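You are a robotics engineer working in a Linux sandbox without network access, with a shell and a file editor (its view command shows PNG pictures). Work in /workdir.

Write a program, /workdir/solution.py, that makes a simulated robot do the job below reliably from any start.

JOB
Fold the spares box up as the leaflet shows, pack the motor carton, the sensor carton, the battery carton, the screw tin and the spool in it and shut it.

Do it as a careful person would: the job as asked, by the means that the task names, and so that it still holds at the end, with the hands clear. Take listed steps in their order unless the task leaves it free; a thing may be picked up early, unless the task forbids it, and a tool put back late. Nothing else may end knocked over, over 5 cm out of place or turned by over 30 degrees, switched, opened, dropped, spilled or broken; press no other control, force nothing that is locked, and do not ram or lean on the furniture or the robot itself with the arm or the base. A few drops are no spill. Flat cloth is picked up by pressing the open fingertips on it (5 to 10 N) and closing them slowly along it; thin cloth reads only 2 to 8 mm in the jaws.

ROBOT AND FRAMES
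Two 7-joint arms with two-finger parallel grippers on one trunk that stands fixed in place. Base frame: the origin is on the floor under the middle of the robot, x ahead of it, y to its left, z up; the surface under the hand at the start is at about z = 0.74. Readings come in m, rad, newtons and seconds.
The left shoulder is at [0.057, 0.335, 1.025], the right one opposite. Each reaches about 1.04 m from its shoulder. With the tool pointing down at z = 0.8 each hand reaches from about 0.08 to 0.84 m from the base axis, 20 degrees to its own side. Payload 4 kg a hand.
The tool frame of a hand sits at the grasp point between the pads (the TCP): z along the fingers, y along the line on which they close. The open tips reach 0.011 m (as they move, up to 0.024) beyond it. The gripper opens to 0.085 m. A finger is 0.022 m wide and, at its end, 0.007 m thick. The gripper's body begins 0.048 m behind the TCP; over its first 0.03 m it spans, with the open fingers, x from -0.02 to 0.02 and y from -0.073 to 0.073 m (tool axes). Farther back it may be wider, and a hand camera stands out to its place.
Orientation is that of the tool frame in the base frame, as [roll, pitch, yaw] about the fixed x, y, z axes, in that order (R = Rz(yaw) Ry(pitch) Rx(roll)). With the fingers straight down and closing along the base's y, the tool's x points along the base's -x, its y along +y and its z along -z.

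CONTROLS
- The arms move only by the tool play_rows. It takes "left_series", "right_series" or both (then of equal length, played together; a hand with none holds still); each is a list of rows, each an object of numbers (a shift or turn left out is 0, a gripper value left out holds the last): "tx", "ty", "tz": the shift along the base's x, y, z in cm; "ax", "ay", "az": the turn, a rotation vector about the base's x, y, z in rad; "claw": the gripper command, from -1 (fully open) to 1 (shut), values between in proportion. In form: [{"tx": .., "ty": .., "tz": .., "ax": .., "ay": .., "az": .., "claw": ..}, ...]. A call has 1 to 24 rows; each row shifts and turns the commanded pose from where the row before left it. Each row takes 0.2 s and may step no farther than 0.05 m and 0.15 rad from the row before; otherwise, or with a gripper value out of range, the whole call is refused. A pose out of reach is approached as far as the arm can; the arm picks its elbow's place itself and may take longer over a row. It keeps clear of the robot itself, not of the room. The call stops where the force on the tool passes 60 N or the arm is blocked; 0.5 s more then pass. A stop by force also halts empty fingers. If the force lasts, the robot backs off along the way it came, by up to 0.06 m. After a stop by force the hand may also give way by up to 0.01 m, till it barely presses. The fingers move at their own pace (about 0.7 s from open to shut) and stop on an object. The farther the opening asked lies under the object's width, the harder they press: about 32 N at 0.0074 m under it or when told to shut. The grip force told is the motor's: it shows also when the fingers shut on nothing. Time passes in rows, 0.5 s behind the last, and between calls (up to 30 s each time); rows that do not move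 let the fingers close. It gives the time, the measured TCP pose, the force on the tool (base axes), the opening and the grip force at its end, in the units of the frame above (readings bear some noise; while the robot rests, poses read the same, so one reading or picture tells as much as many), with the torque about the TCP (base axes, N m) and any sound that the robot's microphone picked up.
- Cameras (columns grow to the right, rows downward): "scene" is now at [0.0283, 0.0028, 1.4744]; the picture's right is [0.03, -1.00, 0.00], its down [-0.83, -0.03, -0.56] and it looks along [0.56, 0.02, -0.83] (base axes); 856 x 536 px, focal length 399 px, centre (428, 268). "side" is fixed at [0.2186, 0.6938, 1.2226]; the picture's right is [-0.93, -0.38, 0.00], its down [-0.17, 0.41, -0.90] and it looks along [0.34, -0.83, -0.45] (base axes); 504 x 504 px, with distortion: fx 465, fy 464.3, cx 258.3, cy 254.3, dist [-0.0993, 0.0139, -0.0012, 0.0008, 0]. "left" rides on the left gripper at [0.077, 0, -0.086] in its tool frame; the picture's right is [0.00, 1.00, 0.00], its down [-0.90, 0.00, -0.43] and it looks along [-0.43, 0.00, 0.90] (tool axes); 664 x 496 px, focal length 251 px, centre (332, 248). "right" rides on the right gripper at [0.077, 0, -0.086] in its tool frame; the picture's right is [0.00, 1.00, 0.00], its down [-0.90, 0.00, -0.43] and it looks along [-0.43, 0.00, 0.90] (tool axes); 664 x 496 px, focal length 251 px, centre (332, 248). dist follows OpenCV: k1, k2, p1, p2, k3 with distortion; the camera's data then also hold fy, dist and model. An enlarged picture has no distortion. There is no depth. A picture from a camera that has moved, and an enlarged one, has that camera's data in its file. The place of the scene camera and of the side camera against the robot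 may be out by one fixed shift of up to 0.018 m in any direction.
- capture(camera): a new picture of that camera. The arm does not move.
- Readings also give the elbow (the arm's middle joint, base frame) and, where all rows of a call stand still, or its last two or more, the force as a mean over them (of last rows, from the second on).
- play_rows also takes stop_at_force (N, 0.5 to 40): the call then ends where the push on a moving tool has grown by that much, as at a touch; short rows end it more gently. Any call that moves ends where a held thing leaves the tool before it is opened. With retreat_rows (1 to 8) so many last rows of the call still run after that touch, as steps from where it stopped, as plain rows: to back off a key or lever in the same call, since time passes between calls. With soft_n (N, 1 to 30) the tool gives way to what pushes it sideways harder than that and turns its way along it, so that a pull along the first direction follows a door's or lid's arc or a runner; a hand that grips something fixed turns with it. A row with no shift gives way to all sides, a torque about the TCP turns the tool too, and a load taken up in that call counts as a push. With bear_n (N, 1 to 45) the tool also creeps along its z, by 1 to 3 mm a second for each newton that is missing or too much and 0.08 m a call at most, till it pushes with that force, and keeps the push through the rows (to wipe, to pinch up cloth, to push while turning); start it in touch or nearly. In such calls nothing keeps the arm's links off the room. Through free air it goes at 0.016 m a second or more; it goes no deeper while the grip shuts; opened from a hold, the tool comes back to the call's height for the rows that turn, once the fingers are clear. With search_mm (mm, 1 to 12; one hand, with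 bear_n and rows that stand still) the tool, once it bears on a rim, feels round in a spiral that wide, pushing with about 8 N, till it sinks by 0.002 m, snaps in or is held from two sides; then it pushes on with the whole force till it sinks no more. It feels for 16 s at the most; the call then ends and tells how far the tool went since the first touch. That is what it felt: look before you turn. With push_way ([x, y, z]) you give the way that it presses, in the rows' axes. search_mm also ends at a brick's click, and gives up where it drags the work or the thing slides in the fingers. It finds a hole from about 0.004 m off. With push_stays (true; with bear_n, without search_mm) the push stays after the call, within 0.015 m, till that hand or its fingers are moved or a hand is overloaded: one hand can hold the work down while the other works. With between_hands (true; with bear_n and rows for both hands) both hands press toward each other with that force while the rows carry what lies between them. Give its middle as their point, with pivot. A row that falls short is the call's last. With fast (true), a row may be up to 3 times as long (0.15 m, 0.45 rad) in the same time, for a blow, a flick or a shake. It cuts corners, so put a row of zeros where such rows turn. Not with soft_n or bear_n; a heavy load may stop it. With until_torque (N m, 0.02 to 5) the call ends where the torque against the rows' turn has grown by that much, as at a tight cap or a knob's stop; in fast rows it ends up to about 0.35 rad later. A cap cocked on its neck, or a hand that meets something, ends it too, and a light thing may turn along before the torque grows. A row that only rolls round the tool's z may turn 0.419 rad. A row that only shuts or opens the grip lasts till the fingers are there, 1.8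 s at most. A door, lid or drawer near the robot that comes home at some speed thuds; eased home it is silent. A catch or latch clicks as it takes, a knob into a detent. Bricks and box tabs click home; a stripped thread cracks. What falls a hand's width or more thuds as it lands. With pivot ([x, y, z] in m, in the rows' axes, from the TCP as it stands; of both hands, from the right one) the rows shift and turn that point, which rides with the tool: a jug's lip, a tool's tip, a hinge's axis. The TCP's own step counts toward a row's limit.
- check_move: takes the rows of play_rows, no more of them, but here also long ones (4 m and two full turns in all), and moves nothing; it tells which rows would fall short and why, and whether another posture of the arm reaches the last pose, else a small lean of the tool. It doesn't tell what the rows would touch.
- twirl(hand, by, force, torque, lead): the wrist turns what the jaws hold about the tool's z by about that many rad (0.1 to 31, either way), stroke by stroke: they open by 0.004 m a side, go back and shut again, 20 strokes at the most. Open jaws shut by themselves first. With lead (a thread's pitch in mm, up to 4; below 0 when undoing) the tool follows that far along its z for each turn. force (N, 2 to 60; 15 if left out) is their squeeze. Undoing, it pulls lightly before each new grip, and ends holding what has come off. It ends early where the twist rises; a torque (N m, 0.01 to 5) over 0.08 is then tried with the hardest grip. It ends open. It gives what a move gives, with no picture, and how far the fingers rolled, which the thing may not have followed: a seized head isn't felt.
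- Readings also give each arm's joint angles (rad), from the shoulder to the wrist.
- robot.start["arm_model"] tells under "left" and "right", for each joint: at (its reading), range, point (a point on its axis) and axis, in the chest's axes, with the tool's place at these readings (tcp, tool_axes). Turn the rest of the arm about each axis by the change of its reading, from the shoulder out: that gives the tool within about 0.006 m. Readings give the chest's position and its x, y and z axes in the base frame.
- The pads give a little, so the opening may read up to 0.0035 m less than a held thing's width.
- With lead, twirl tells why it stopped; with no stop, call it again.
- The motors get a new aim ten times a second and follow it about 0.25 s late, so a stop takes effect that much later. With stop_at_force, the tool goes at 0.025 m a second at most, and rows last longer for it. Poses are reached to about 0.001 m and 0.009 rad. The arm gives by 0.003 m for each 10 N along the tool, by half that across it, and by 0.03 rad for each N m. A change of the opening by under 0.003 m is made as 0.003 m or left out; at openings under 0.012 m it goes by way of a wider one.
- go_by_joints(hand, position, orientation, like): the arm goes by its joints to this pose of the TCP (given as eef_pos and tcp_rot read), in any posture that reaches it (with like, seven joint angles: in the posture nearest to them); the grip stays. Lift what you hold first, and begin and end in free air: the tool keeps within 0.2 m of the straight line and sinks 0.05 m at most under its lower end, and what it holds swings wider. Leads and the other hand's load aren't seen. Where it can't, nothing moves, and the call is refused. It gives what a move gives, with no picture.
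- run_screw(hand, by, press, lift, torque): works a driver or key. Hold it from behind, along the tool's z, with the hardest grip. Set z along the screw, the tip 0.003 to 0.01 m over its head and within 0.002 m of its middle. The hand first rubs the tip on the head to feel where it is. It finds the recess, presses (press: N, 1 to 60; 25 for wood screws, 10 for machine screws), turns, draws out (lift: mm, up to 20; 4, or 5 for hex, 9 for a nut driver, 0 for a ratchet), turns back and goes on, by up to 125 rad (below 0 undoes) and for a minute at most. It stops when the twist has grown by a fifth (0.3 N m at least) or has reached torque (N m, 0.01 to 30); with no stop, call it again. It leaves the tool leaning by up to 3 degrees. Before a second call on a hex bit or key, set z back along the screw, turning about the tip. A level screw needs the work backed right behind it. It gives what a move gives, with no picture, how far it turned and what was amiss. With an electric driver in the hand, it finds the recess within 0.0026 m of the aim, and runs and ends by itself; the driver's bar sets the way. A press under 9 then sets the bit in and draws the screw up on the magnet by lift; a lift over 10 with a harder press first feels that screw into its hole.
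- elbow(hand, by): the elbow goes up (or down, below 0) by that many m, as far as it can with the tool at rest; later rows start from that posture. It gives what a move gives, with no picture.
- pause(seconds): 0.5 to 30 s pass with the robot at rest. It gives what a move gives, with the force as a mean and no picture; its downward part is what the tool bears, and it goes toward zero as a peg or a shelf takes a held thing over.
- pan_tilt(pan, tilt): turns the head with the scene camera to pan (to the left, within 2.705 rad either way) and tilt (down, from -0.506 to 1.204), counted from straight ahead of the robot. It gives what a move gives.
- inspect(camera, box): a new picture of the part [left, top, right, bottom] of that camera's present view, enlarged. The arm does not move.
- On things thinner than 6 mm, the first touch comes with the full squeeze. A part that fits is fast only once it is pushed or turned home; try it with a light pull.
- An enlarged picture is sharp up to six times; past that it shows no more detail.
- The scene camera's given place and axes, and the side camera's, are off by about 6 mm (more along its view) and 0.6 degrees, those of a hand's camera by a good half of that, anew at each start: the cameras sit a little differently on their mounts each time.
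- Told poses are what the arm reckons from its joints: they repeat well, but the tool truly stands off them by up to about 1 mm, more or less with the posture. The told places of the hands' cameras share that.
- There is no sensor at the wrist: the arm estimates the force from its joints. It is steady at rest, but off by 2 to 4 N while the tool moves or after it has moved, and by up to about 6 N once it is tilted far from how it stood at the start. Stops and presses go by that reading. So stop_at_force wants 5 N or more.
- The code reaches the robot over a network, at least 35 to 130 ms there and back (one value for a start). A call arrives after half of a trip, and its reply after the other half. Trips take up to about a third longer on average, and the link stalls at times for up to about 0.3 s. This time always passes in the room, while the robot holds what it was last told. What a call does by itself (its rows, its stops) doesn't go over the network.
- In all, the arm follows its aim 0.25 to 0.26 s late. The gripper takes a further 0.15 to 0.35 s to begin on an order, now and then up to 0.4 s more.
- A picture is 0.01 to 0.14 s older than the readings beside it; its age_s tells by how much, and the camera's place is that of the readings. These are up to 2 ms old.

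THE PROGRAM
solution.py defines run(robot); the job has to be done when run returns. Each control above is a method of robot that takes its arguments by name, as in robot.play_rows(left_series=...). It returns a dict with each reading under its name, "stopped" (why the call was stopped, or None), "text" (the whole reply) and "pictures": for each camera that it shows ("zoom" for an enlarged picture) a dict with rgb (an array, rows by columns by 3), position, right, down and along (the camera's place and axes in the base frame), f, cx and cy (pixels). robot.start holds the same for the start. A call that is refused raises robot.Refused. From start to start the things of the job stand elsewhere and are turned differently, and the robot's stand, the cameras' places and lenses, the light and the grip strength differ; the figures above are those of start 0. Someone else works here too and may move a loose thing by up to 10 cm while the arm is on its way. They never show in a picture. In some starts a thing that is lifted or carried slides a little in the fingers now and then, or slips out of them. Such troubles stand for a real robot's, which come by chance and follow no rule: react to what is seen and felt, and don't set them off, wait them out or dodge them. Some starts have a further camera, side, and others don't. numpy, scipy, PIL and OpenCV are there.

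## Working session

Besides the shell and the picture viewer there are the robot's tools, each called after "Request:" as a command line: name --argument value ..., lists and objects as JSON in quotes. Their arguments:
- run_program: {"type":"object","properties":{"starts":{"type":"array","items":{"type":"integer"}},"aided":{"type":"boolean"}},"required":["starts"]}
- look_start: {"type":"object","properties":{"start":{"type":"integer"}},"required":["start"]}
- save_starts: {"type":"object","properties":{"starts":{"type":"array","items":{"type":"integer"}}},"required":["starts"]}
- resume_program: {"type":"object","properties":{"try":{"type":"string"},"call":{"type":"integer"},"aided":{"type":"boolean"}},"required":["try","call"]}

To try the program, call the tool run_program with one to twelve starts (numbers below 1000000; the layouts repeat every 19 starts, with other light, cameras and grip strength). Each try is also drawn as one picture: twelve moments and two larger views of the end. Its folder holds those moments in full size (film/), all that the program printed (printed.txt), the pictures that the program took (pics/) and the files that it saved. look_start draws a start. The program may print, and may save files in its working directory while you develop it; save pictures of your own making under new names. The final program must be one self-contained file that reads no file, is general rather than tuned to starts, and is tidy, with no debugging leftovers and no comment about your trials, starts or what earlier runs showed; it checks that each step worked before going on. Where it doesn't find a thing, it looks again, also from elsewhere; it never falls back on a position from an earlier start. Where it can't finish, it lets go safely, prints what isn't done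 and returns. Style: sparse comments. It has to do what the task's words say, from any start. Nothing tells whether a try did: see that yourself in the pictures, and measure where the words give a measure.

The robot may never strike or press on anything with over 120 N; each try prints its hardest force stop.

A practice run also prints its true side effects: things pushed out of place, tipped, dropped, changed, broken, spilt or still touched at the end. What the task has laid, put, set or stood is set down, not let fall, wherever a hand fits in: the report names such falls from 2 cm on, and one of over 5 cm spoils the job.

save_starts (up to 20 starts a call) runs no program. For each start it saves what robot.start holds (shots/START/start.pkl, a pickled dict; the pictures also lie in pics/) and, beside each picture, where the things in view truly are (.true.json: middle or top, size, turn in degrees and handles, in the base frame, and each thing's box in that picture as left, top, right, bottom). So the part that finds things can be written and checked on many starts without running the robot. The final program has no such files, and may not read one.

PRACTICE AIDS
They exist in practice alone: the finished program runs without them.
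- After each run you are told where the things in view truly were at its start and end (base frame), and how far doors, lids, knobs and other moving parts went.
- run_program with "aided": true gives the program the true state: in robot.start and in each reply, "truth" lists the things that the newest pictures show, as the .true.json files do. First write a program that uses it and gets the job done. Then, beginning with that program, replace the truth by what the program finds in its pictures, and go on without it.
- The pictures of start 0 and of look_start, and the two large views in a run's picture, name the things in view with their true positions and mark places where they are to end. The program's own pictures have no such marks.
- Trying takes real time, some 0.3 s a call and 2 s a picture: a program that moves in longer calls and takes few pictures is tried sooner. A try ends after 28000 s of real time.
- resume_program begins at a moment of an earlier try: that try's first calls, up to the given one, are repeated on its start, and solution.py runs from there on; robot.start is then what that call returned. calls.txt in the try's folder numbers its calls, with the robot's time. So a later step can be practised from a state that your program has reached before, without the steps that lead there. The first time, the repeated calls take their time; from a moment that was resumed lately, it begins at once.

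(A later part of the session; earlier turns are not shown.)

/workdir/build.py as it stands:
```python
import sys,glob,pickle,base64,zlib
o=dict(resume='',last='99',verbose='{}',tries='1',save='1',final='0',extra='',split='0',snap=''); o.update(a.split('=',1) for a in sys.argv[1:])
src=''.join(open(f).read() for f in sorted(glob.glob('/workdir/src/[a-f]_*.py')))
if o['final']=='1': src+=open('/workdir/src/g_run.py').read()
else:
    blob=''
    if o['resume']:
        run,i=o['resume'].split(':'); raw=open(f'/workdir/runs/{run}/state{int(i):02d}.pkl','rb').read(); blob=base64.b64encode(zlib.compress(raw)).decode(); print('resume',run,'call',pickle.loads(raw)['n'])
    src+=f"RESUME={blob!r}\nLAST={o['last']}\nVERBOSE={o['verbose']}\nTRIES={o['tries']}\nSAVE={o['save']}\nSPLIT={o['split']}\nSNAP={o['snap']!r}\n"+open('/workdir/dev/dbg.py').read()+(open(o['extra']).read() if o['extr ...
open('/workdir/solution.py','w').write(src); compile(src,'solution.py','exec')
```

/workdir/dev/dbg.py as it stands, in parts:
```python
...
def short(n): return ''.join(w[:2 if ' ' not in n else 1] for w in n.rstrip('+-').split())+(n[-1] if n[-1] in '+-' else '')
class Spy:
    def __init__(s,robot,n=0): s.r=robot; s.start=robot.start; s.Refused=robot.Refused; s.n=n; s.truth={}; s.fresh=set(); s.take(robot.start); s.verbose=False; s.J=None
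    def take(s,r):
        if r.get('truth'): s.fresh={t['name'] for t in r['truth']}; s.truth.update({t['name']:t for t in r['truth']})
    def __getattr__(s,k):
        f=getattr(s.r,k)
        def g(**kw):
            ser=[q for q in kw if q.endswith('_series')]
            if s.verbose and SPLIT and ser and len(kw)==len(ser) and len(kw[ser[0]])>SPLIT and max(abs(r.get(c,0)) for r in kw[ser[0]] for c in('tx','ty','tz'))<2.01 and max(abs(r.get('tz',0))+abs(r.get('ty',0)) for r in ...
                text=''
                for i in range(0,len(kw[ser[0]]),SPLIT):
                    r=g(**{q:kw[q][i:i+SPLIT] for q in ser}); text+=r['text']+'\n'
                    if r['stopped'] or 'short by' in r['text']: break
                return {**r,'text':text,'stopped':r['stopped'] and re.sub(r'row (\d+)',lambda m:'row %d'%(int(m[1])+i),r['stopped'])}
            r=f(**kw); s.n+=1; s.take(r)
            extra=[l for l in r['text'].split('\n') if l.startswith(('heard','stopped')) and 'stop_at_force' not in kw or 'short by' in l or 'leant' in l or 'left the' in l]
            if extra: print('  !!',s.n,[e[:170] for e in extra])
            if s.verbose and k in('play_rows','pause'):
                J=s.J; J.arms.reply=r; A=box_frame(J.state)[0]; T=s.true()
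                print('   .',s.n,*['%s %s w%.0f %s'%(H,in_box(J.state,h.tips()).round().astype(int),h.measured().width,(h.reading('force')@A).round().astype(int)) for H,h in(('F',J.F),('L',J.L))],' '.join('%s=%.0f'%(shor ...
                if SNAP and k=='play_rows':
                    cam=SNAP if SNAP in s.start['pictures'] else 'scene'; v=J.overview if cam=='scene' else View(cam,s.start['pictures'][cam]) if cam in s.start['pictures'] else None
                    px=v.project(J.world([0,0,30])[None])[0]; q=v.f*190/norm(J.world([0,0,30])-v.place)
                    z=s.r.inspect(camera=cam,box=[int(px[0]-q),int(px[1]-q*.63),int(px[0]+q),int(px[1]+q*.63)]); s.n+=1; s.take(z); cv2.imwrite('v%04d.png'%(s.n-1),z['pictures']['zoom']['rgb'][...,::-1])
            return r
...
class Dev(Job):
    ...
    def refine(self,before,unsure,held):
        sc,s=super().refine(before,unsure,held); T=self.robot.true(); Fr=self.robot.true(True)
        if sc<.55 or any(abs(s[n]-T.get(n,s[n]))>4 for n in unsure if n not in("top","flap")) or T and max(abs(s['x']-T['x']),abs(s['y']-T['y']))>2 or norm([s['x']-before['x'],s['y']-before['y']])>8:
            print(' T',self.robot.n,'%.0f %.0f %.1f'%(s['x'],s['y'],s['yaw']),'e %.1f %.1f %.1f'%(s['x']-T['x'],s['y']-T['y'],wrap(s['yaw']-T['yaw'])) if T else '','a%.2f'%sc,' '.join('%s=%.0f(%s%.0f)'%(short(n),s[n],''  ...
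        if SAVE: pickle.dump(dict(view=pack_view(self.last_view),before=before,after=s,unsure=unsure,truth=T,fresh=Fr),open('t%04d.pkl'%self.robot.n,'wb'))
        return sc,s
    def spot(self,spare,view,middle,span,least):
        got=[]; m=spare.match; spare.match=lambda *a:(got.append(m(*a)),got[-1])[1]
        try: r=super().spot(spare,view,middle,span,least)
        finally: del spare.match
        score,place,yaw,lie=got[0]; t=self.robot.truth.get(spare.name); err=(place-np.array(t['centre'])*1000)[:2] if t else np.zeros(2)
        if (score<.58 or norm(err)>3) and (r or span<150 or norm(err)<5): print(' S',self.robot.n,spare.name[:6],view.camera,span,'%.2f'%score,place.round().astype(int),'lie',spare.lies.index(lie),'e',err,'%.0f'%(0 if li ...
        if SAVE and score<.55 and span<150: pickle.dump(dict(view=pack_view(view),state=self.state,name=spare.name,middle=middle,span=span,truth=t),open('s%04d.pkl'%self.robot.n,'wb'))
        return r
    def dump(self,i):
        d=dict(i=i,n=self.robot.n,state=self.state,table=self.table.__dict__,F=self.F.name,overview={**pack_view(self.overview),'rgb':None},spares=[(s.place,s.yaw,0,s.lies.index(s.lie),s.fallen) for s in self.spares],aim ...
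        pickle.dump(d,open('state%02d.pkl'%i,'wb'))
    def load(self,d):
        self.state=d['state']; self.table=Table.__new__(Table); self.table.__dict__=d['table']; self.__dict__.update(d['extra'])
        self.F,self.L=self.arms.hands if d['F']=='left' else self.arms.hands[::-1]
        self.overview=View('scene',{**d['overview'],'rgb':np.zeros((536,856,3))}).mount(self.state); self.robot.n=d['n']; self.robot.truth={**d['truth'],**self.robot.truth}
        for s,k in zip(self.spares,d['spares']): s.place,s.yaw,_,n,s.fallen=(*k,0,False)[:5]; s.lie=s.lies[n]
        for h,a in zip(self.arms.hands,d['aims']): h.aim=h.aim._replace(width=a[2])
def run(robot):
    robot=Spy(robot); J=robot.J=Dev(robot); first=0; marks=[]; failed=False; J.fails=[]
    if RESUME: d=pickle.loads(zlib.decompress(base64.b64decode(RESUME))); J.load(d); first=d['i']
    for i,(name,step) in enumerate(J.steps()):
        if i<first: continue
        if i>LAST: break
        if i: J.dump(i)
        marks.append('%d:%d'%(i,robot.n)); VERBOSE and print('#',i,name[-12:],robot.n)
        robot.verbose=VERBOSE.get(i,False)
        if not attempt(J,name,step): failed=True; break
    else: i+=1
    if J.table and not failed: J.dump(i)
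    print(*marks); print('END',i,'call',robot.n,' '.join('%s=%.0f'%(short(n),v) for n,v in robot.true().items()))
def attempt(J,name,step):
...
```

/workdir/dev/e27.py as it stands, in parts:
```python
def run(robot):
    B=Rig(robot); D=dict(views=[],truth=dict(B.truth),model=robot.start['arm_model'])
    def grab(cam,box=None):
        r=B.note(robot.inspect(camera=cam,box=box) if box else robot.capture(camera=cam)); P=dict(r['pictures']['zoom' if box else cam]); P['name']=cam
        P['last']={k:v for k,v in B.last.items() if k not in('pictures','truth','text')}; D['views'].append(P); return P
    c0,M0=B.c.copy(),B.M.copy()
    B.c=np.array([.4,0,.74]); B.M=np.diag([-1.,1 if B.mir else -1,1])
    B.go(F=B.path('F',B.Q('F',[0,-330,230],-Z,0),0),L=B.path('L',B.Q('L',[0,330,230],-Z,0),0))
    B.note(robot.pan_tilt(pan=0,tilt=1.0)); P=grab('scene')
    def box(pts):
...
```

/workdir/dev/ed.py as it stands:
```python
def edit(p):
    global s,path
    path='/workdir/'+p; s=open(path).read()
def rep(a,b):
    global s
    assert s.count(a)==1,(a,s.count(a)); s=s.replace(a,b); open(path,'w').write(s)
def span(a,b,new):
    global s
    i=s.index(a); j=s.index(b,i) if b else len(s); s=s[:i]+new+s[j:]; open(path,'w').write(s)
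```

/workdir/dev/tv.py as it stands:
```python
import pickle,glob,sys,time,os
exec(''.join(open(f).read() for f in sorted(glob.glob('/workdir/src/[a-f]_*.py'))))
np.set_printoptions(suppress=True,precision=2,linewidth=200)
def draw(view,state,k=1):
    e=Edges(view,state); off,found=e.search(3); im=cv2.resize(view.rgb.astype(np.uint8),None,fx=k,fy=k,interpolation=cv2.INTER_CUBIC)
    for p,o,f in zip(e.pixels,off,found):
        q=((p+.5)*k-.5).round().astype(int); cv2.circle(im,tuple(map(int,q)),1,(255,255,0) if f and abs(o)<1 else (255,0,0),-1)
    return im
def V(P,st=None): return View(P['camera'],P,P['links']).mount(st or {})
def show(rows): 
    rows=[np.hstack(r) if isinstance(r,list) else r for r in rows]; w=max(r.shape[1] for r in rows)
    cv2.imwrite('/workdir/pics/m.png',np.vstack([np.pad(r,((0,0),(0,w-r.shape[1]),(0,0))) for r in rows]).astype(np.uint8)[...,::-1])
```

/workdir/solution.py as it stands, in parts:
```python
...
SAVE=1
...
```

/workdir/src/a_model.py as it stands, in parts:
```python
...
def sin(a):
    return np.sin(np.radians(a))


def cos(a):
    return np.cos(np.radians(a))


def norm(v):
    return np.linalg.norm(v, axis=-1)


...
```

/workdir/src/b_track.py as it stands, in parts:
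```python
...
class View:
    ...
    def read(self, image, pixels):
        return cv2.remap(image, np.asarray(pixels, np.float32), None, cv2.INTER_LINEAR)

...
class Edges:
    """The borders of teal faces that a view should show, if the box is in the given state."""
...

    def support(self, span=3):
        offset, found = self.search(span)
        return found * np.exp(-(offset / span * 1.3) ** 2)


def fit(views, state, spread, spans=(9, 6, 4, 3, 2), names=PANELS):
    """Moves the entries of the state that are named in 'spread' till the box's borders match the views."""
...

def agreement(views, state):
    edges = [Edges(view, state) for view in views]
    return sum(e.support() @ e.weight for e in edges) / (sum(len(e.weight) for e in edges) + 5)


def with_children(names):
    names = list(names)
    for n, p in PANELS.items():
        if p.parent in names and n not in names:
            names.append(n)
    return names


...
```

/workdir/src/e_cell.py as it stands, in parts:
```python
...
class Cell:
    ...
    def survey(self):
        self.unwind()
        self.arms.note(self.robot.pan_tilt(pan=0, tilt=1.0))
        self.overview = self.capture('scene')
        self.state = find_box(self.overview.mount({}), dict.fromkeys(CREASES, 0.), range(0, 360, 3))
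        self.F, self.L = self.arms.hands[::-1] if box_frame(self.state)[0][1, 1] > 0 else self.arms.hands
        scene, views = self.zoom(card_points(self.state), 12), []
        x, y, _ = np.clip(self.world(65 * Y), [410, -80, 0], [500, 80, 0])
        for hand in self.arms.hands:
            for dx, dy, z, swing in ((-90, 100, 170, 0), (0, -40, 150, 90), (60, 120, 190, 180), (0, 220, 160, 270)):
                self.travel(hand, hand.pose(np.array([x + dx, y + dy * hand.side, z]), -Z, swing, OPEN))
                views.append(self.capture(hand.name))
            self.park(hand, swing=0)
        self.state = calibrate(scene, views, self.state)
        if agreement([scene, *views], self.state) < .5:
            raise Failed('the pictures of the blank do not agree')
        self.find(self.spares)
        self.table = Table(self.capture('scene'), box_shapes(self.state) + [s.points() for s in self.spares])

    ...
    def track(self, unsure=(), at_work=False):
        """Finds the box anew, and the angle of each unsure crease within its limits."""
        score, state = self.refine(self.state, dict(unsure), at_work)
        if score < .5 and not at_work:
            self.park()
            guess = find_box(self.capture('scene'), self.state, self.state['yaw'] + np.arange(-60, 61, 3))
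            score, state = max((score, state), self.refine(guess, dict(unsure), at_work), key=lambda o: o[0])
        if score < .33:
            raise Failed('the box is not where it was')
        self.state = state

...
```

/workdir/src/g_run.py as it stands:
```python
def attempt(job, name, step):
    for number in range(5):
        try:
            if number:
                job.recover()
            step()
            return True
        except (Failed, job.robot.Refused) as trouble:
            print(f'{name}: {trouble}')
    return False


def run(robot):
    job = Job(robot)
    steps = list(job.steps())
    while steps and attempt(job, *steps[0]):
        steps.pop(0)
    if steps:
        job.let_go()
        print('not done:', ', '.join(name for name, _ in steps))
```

View /workdir/pics/m.png

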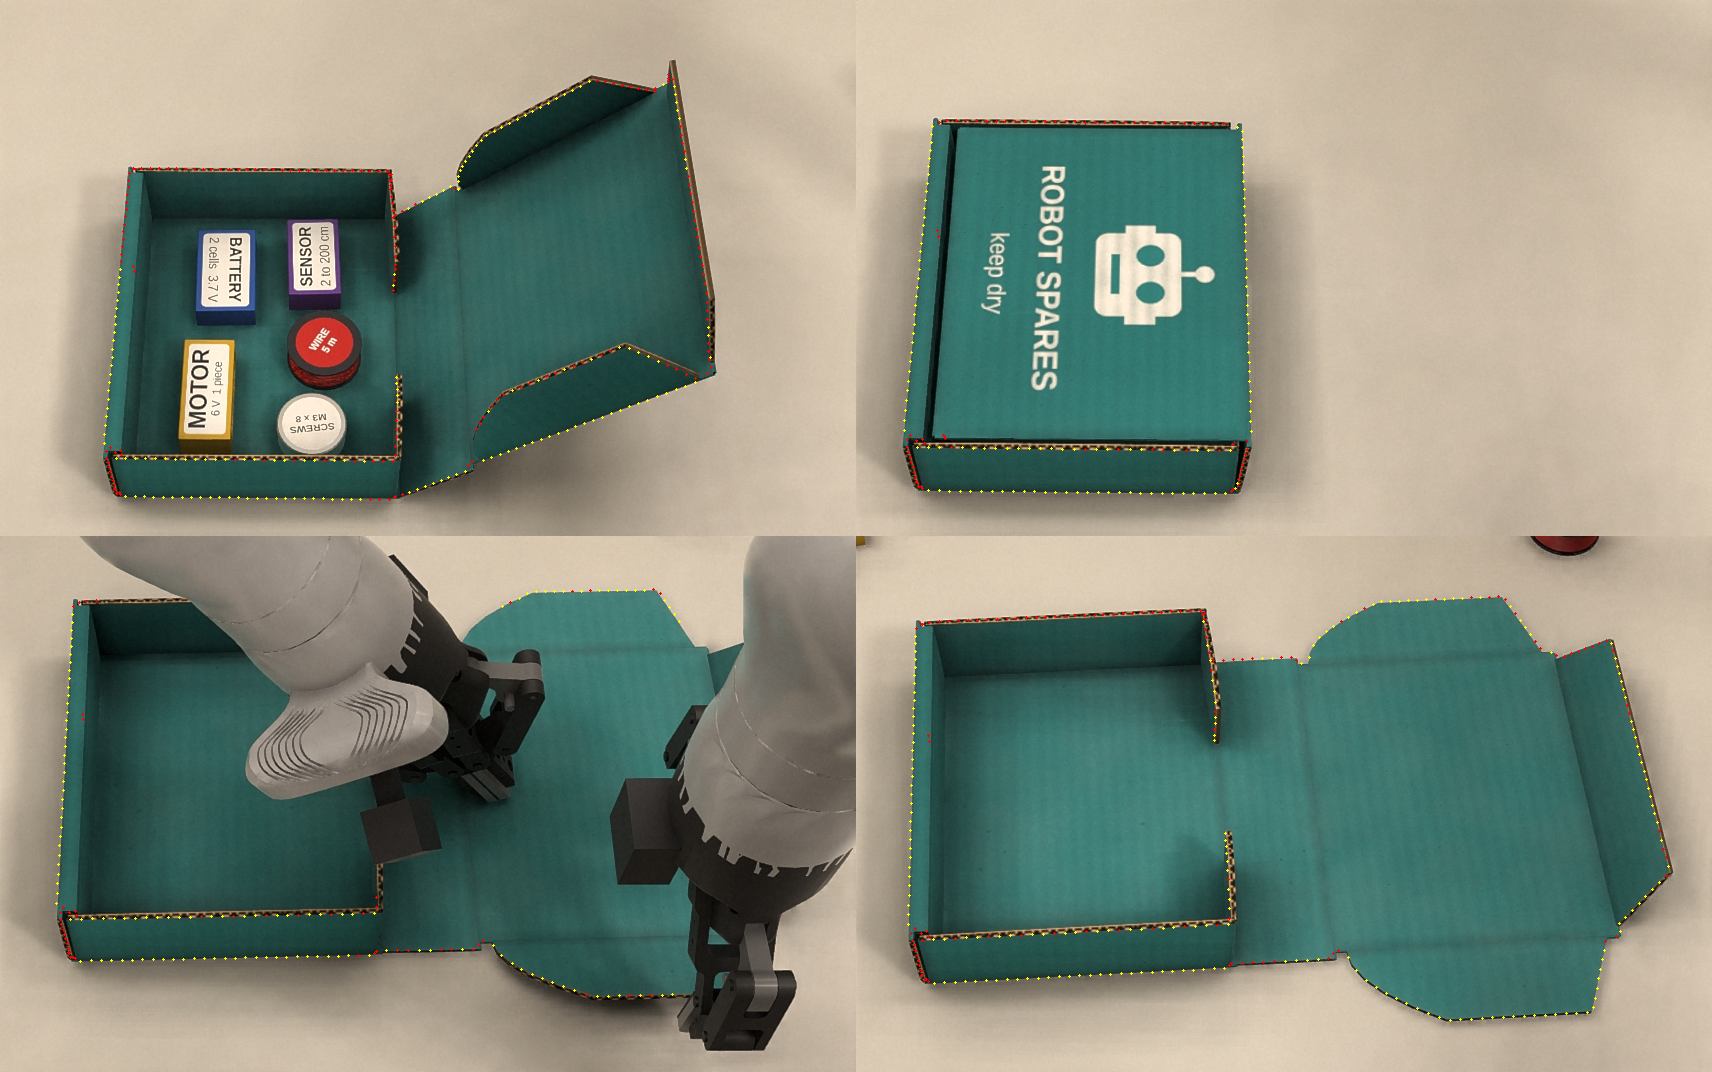

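```bash
cd /workdir && cat > dev/ta.py <<'E'
exec(open('/workdir/dev/tv.py').read())
import multiprocessing as mp
cv2.setNumThreads(1)
def scores(v,s):
    e=Edges(v,s); n=len(e.weight)+5
    return [e.support(3)@e.weight/n,e.support(3).sum()/n,e.support(5).sum()/n,e.support(7).sum()/n]
def one(f):
    d=pickle.load(open(f,'rb')); v=V(d['view'],d['after']); T=d['truth']; s=d['after']
    if norm(np.array([s['x']-T['x'],s['y']-T['y']]))>5: return None
    rng=np.random.default_rng(int(f[-8:-4])); wrong=[]
    for a in (0,90,rng.uniform(0,360)):
        r=rng.uniform(15,70)*rng.choice([-1,1]); w={**s,'x':s['x']+r*cos(a),'y':s['y']+r*sin(a)}
        w=fit([v],w,dict(x=10,y=10,yaw=3),(18,10,6,3)); w=fit([v],w,dict(x=2,y=2,yaw=.7),(4,3,2))
        if norm(np.array([s['x']-w['x'],s['y']-w['y']]))>5: wrong.append(scores(v,w))
    return f[14:],('flat' if s['front']<80 else 'front' if s['back']<20 else 'open' if s['lid']<20 else 'shut'),scores(v,s),wrong
files=sorted(glob.glob('/workdir/runs/'+sys.argv[1]+'/t*.pkl'))
with mp.Pool(2) as p: R=[r for r in p.map(one,files) if r]
for k in('flat','front','open','shut'):
    G=np.array([r[2] for r in R if r[1]==k]); W=np.array([w for r in R if r[1]==k for w in r[3]])
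    print(k,len(G),'right min',G.min(0),'5%',np.percentile(G,5,0),'med',np.median(G,0)); print('     ',len(W),'wrong max',W.max(0),'95%',np.percentile(W,95,0),'med',np.median(W,0))
E
time OMP_NUM_THREADS=1 python3 dev/ta.py '056*'
```

```text
flat 165 right min [0.66 0.71 0.76 0.79] 5% [0.74 0.78 0.83 0.86] med [0.87 0.92 0.95 0.96]
      391 wrong max [0.43 0.43 0.49 0.52] 95% [0.31 0.34 0.38 0.41] med [0.12 0.12 0.14 0.16]
front 95 right min [0.53 0.67 0.76 0.8 ] 5% [0.56 0.72 0.8  0.84] med [0.66 0.83 0.89 0.91]
      258 wrong max [0.34 0.44 0.49 0.51] 95% [0.26 0.36 0.39 0.42] med [0.15 0.22 0.25 0.27]
open 103 right min [0.45 0.6  0.7  0.74] 5% [0.47 0.62 0.72 0.76] med [0.59 0.74 0.83 0.87]
      276 wrong max [0.25 0.32 0.39 0.43] 95% [0.16 0.23 0.27 0.29] med [0.11 0.15 0.18 0.19]
shut 11 right min [0.36 0.66 0.75 0.79] 5% [0.36 0.66 0.75 0.8 ] med [0.43 0.71 0.79 0.84]
      32 wrong max [0.46 0.58 0.63 0.67] 95% [0.28 0.51 0.51 0.51] med [0.18 0.29 0.32 0.35]
real	0m45.643s
user	1m28.009s
sys	0m1.306s
```

```bash
cd /workdir && python3 - <<'E'
import pickle
d=pickle.load(open('/workdir/shots/0/start.pkl','rb')); m=d['arm_model']['left']
print(type(m), m if not isinstance(m,dict) else {k:(v if k!='joints' else [(j['at'],j['range']) for j in v]) for k,v in m.items()})
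exec(open('/workdir/dev/ed.py').read())
edit('src/b_track.py')
span("def agreement(","def with_children",'''def agreement(views, state):
    support = np.concatenate([Edges(view, state).support(5) for view in views])
    return support.sum() / (len(support) + 5)


''')
rep("def support(self, span=3):","def support(self, span):")
edit('src/e_cell.py')
rep("self.state) < .5:","self.state) < .65:")
rep("if score < .5 and not at_work","if score < .65 and not at_work")
rep("if score < .33:","if score < .52:")
E
```

```text
<class 'dict'> {'at': [-0.49812, 0.56479, -1.02084, 1.47585, 0.48346, 1.37078, 2.59112], 'range': [[-3.05433, 3.05433], [-2.19911, 2.19911], [-3.05433, 3.05433], [0.03491, 2.53073], [-3.05433, 3.05433], [-2.04204, 2.04204], [-3.05433, 3.05433]], 'point': [[0.06, 0.33, -0.1284], [0.0574, 0.3347, 0.0], [0.1533, 0.3941, 0.1777], [0.2498, 0.4428, 0.3583], [0.4216, 0.3311, 0.3199], [0.5101, 0.2768, 0.2988], [0.51, 0.2765, 0.1314]], 'axis': [[0.0, 0.0, -1.0], [-0.4777, 0.8785, 0.0], [0.4702, 0.2557, 0.8447], [0.3829, 0.8032, -0.4563], [0.8361, -0.5114, -0.1985], [0.5216, 0.8532, -0.0009], [-0.0002, -0.0009, -1.0]], 'slides': [False, False, False, False, False, False, False], 'tcp': [0.5099, 0.2763, -0.0107], 'tool_axes': [[-1.0, -0.0017, 0.0002], [-0.0017, 1.0, -0.0009], [-0.0002, -0.0009, -1.0]]}
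```

```bash
cd /workdir && python3 - <<'E'
exec(open('/workdir/dev/ed.py').read())
edit('dev/dbg.py')
rep("            r=f(**kw); s.n+=1; s.take(r)\n","""            r=f(**kw); s.n+=1; s.take(r)
            for h in('left','right'):
                if h+'_joint angles' in r:
                    q=np.array(r[h+'_joint angles']); s.joints.append((s.n,h,q)); m=np.minimum(q-RANGE[:,0],RANGE[:,1]-q)
                    if m.min()<.06 and h+'_series' in kw: s.tight.append('%d%s%d'%(s.n,h[0],m.argmin()+1))
""")
rep("s.verbose=False; s.J=None","s.verbose=False; s.J=None; s.joints=[]; s.tight=[]")
rep("class Spy:","RANGE=np.array([[-3.05433, 3.05433], [-2.19911, 2.19911], [-3.05433, 3.05433], [0.03491, 2.53073], [-3.05433, 3.05433], [-2.04204, 2.04204], [-3.05433, 3.05433]])\nclass Spy:")
rep("    print(*marks);","    pickle.dump(robot.joints,open('joints.pkl','wb')); print('tight',*robot.tight); print(*marks);")
rep("if sc<.55 or any","if sc<.68 or any")
rep("abs(s[n]-T.get(n,s[n]))>4","abs(s[n]-T.get(n,s[n]))>6")
rep(" or norm([s['x']-before['x'],s['y']-before['y']])>8:"," or norm([s['x']-before['x'],s['y']-before['y']])>30:")
rep(">2 or norm([s['x']",">2.5 or norm([s['x']")
rep("if (score<.58 or norm(err)>3)","if (score<least+.06*(span>4) or norm(err)>4)")
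rep("if SAVE and score<.55 and span<150","if SAVE and score<.45 and span<150")
E
python3 build.py tries=3
```

```text
(no output)
```

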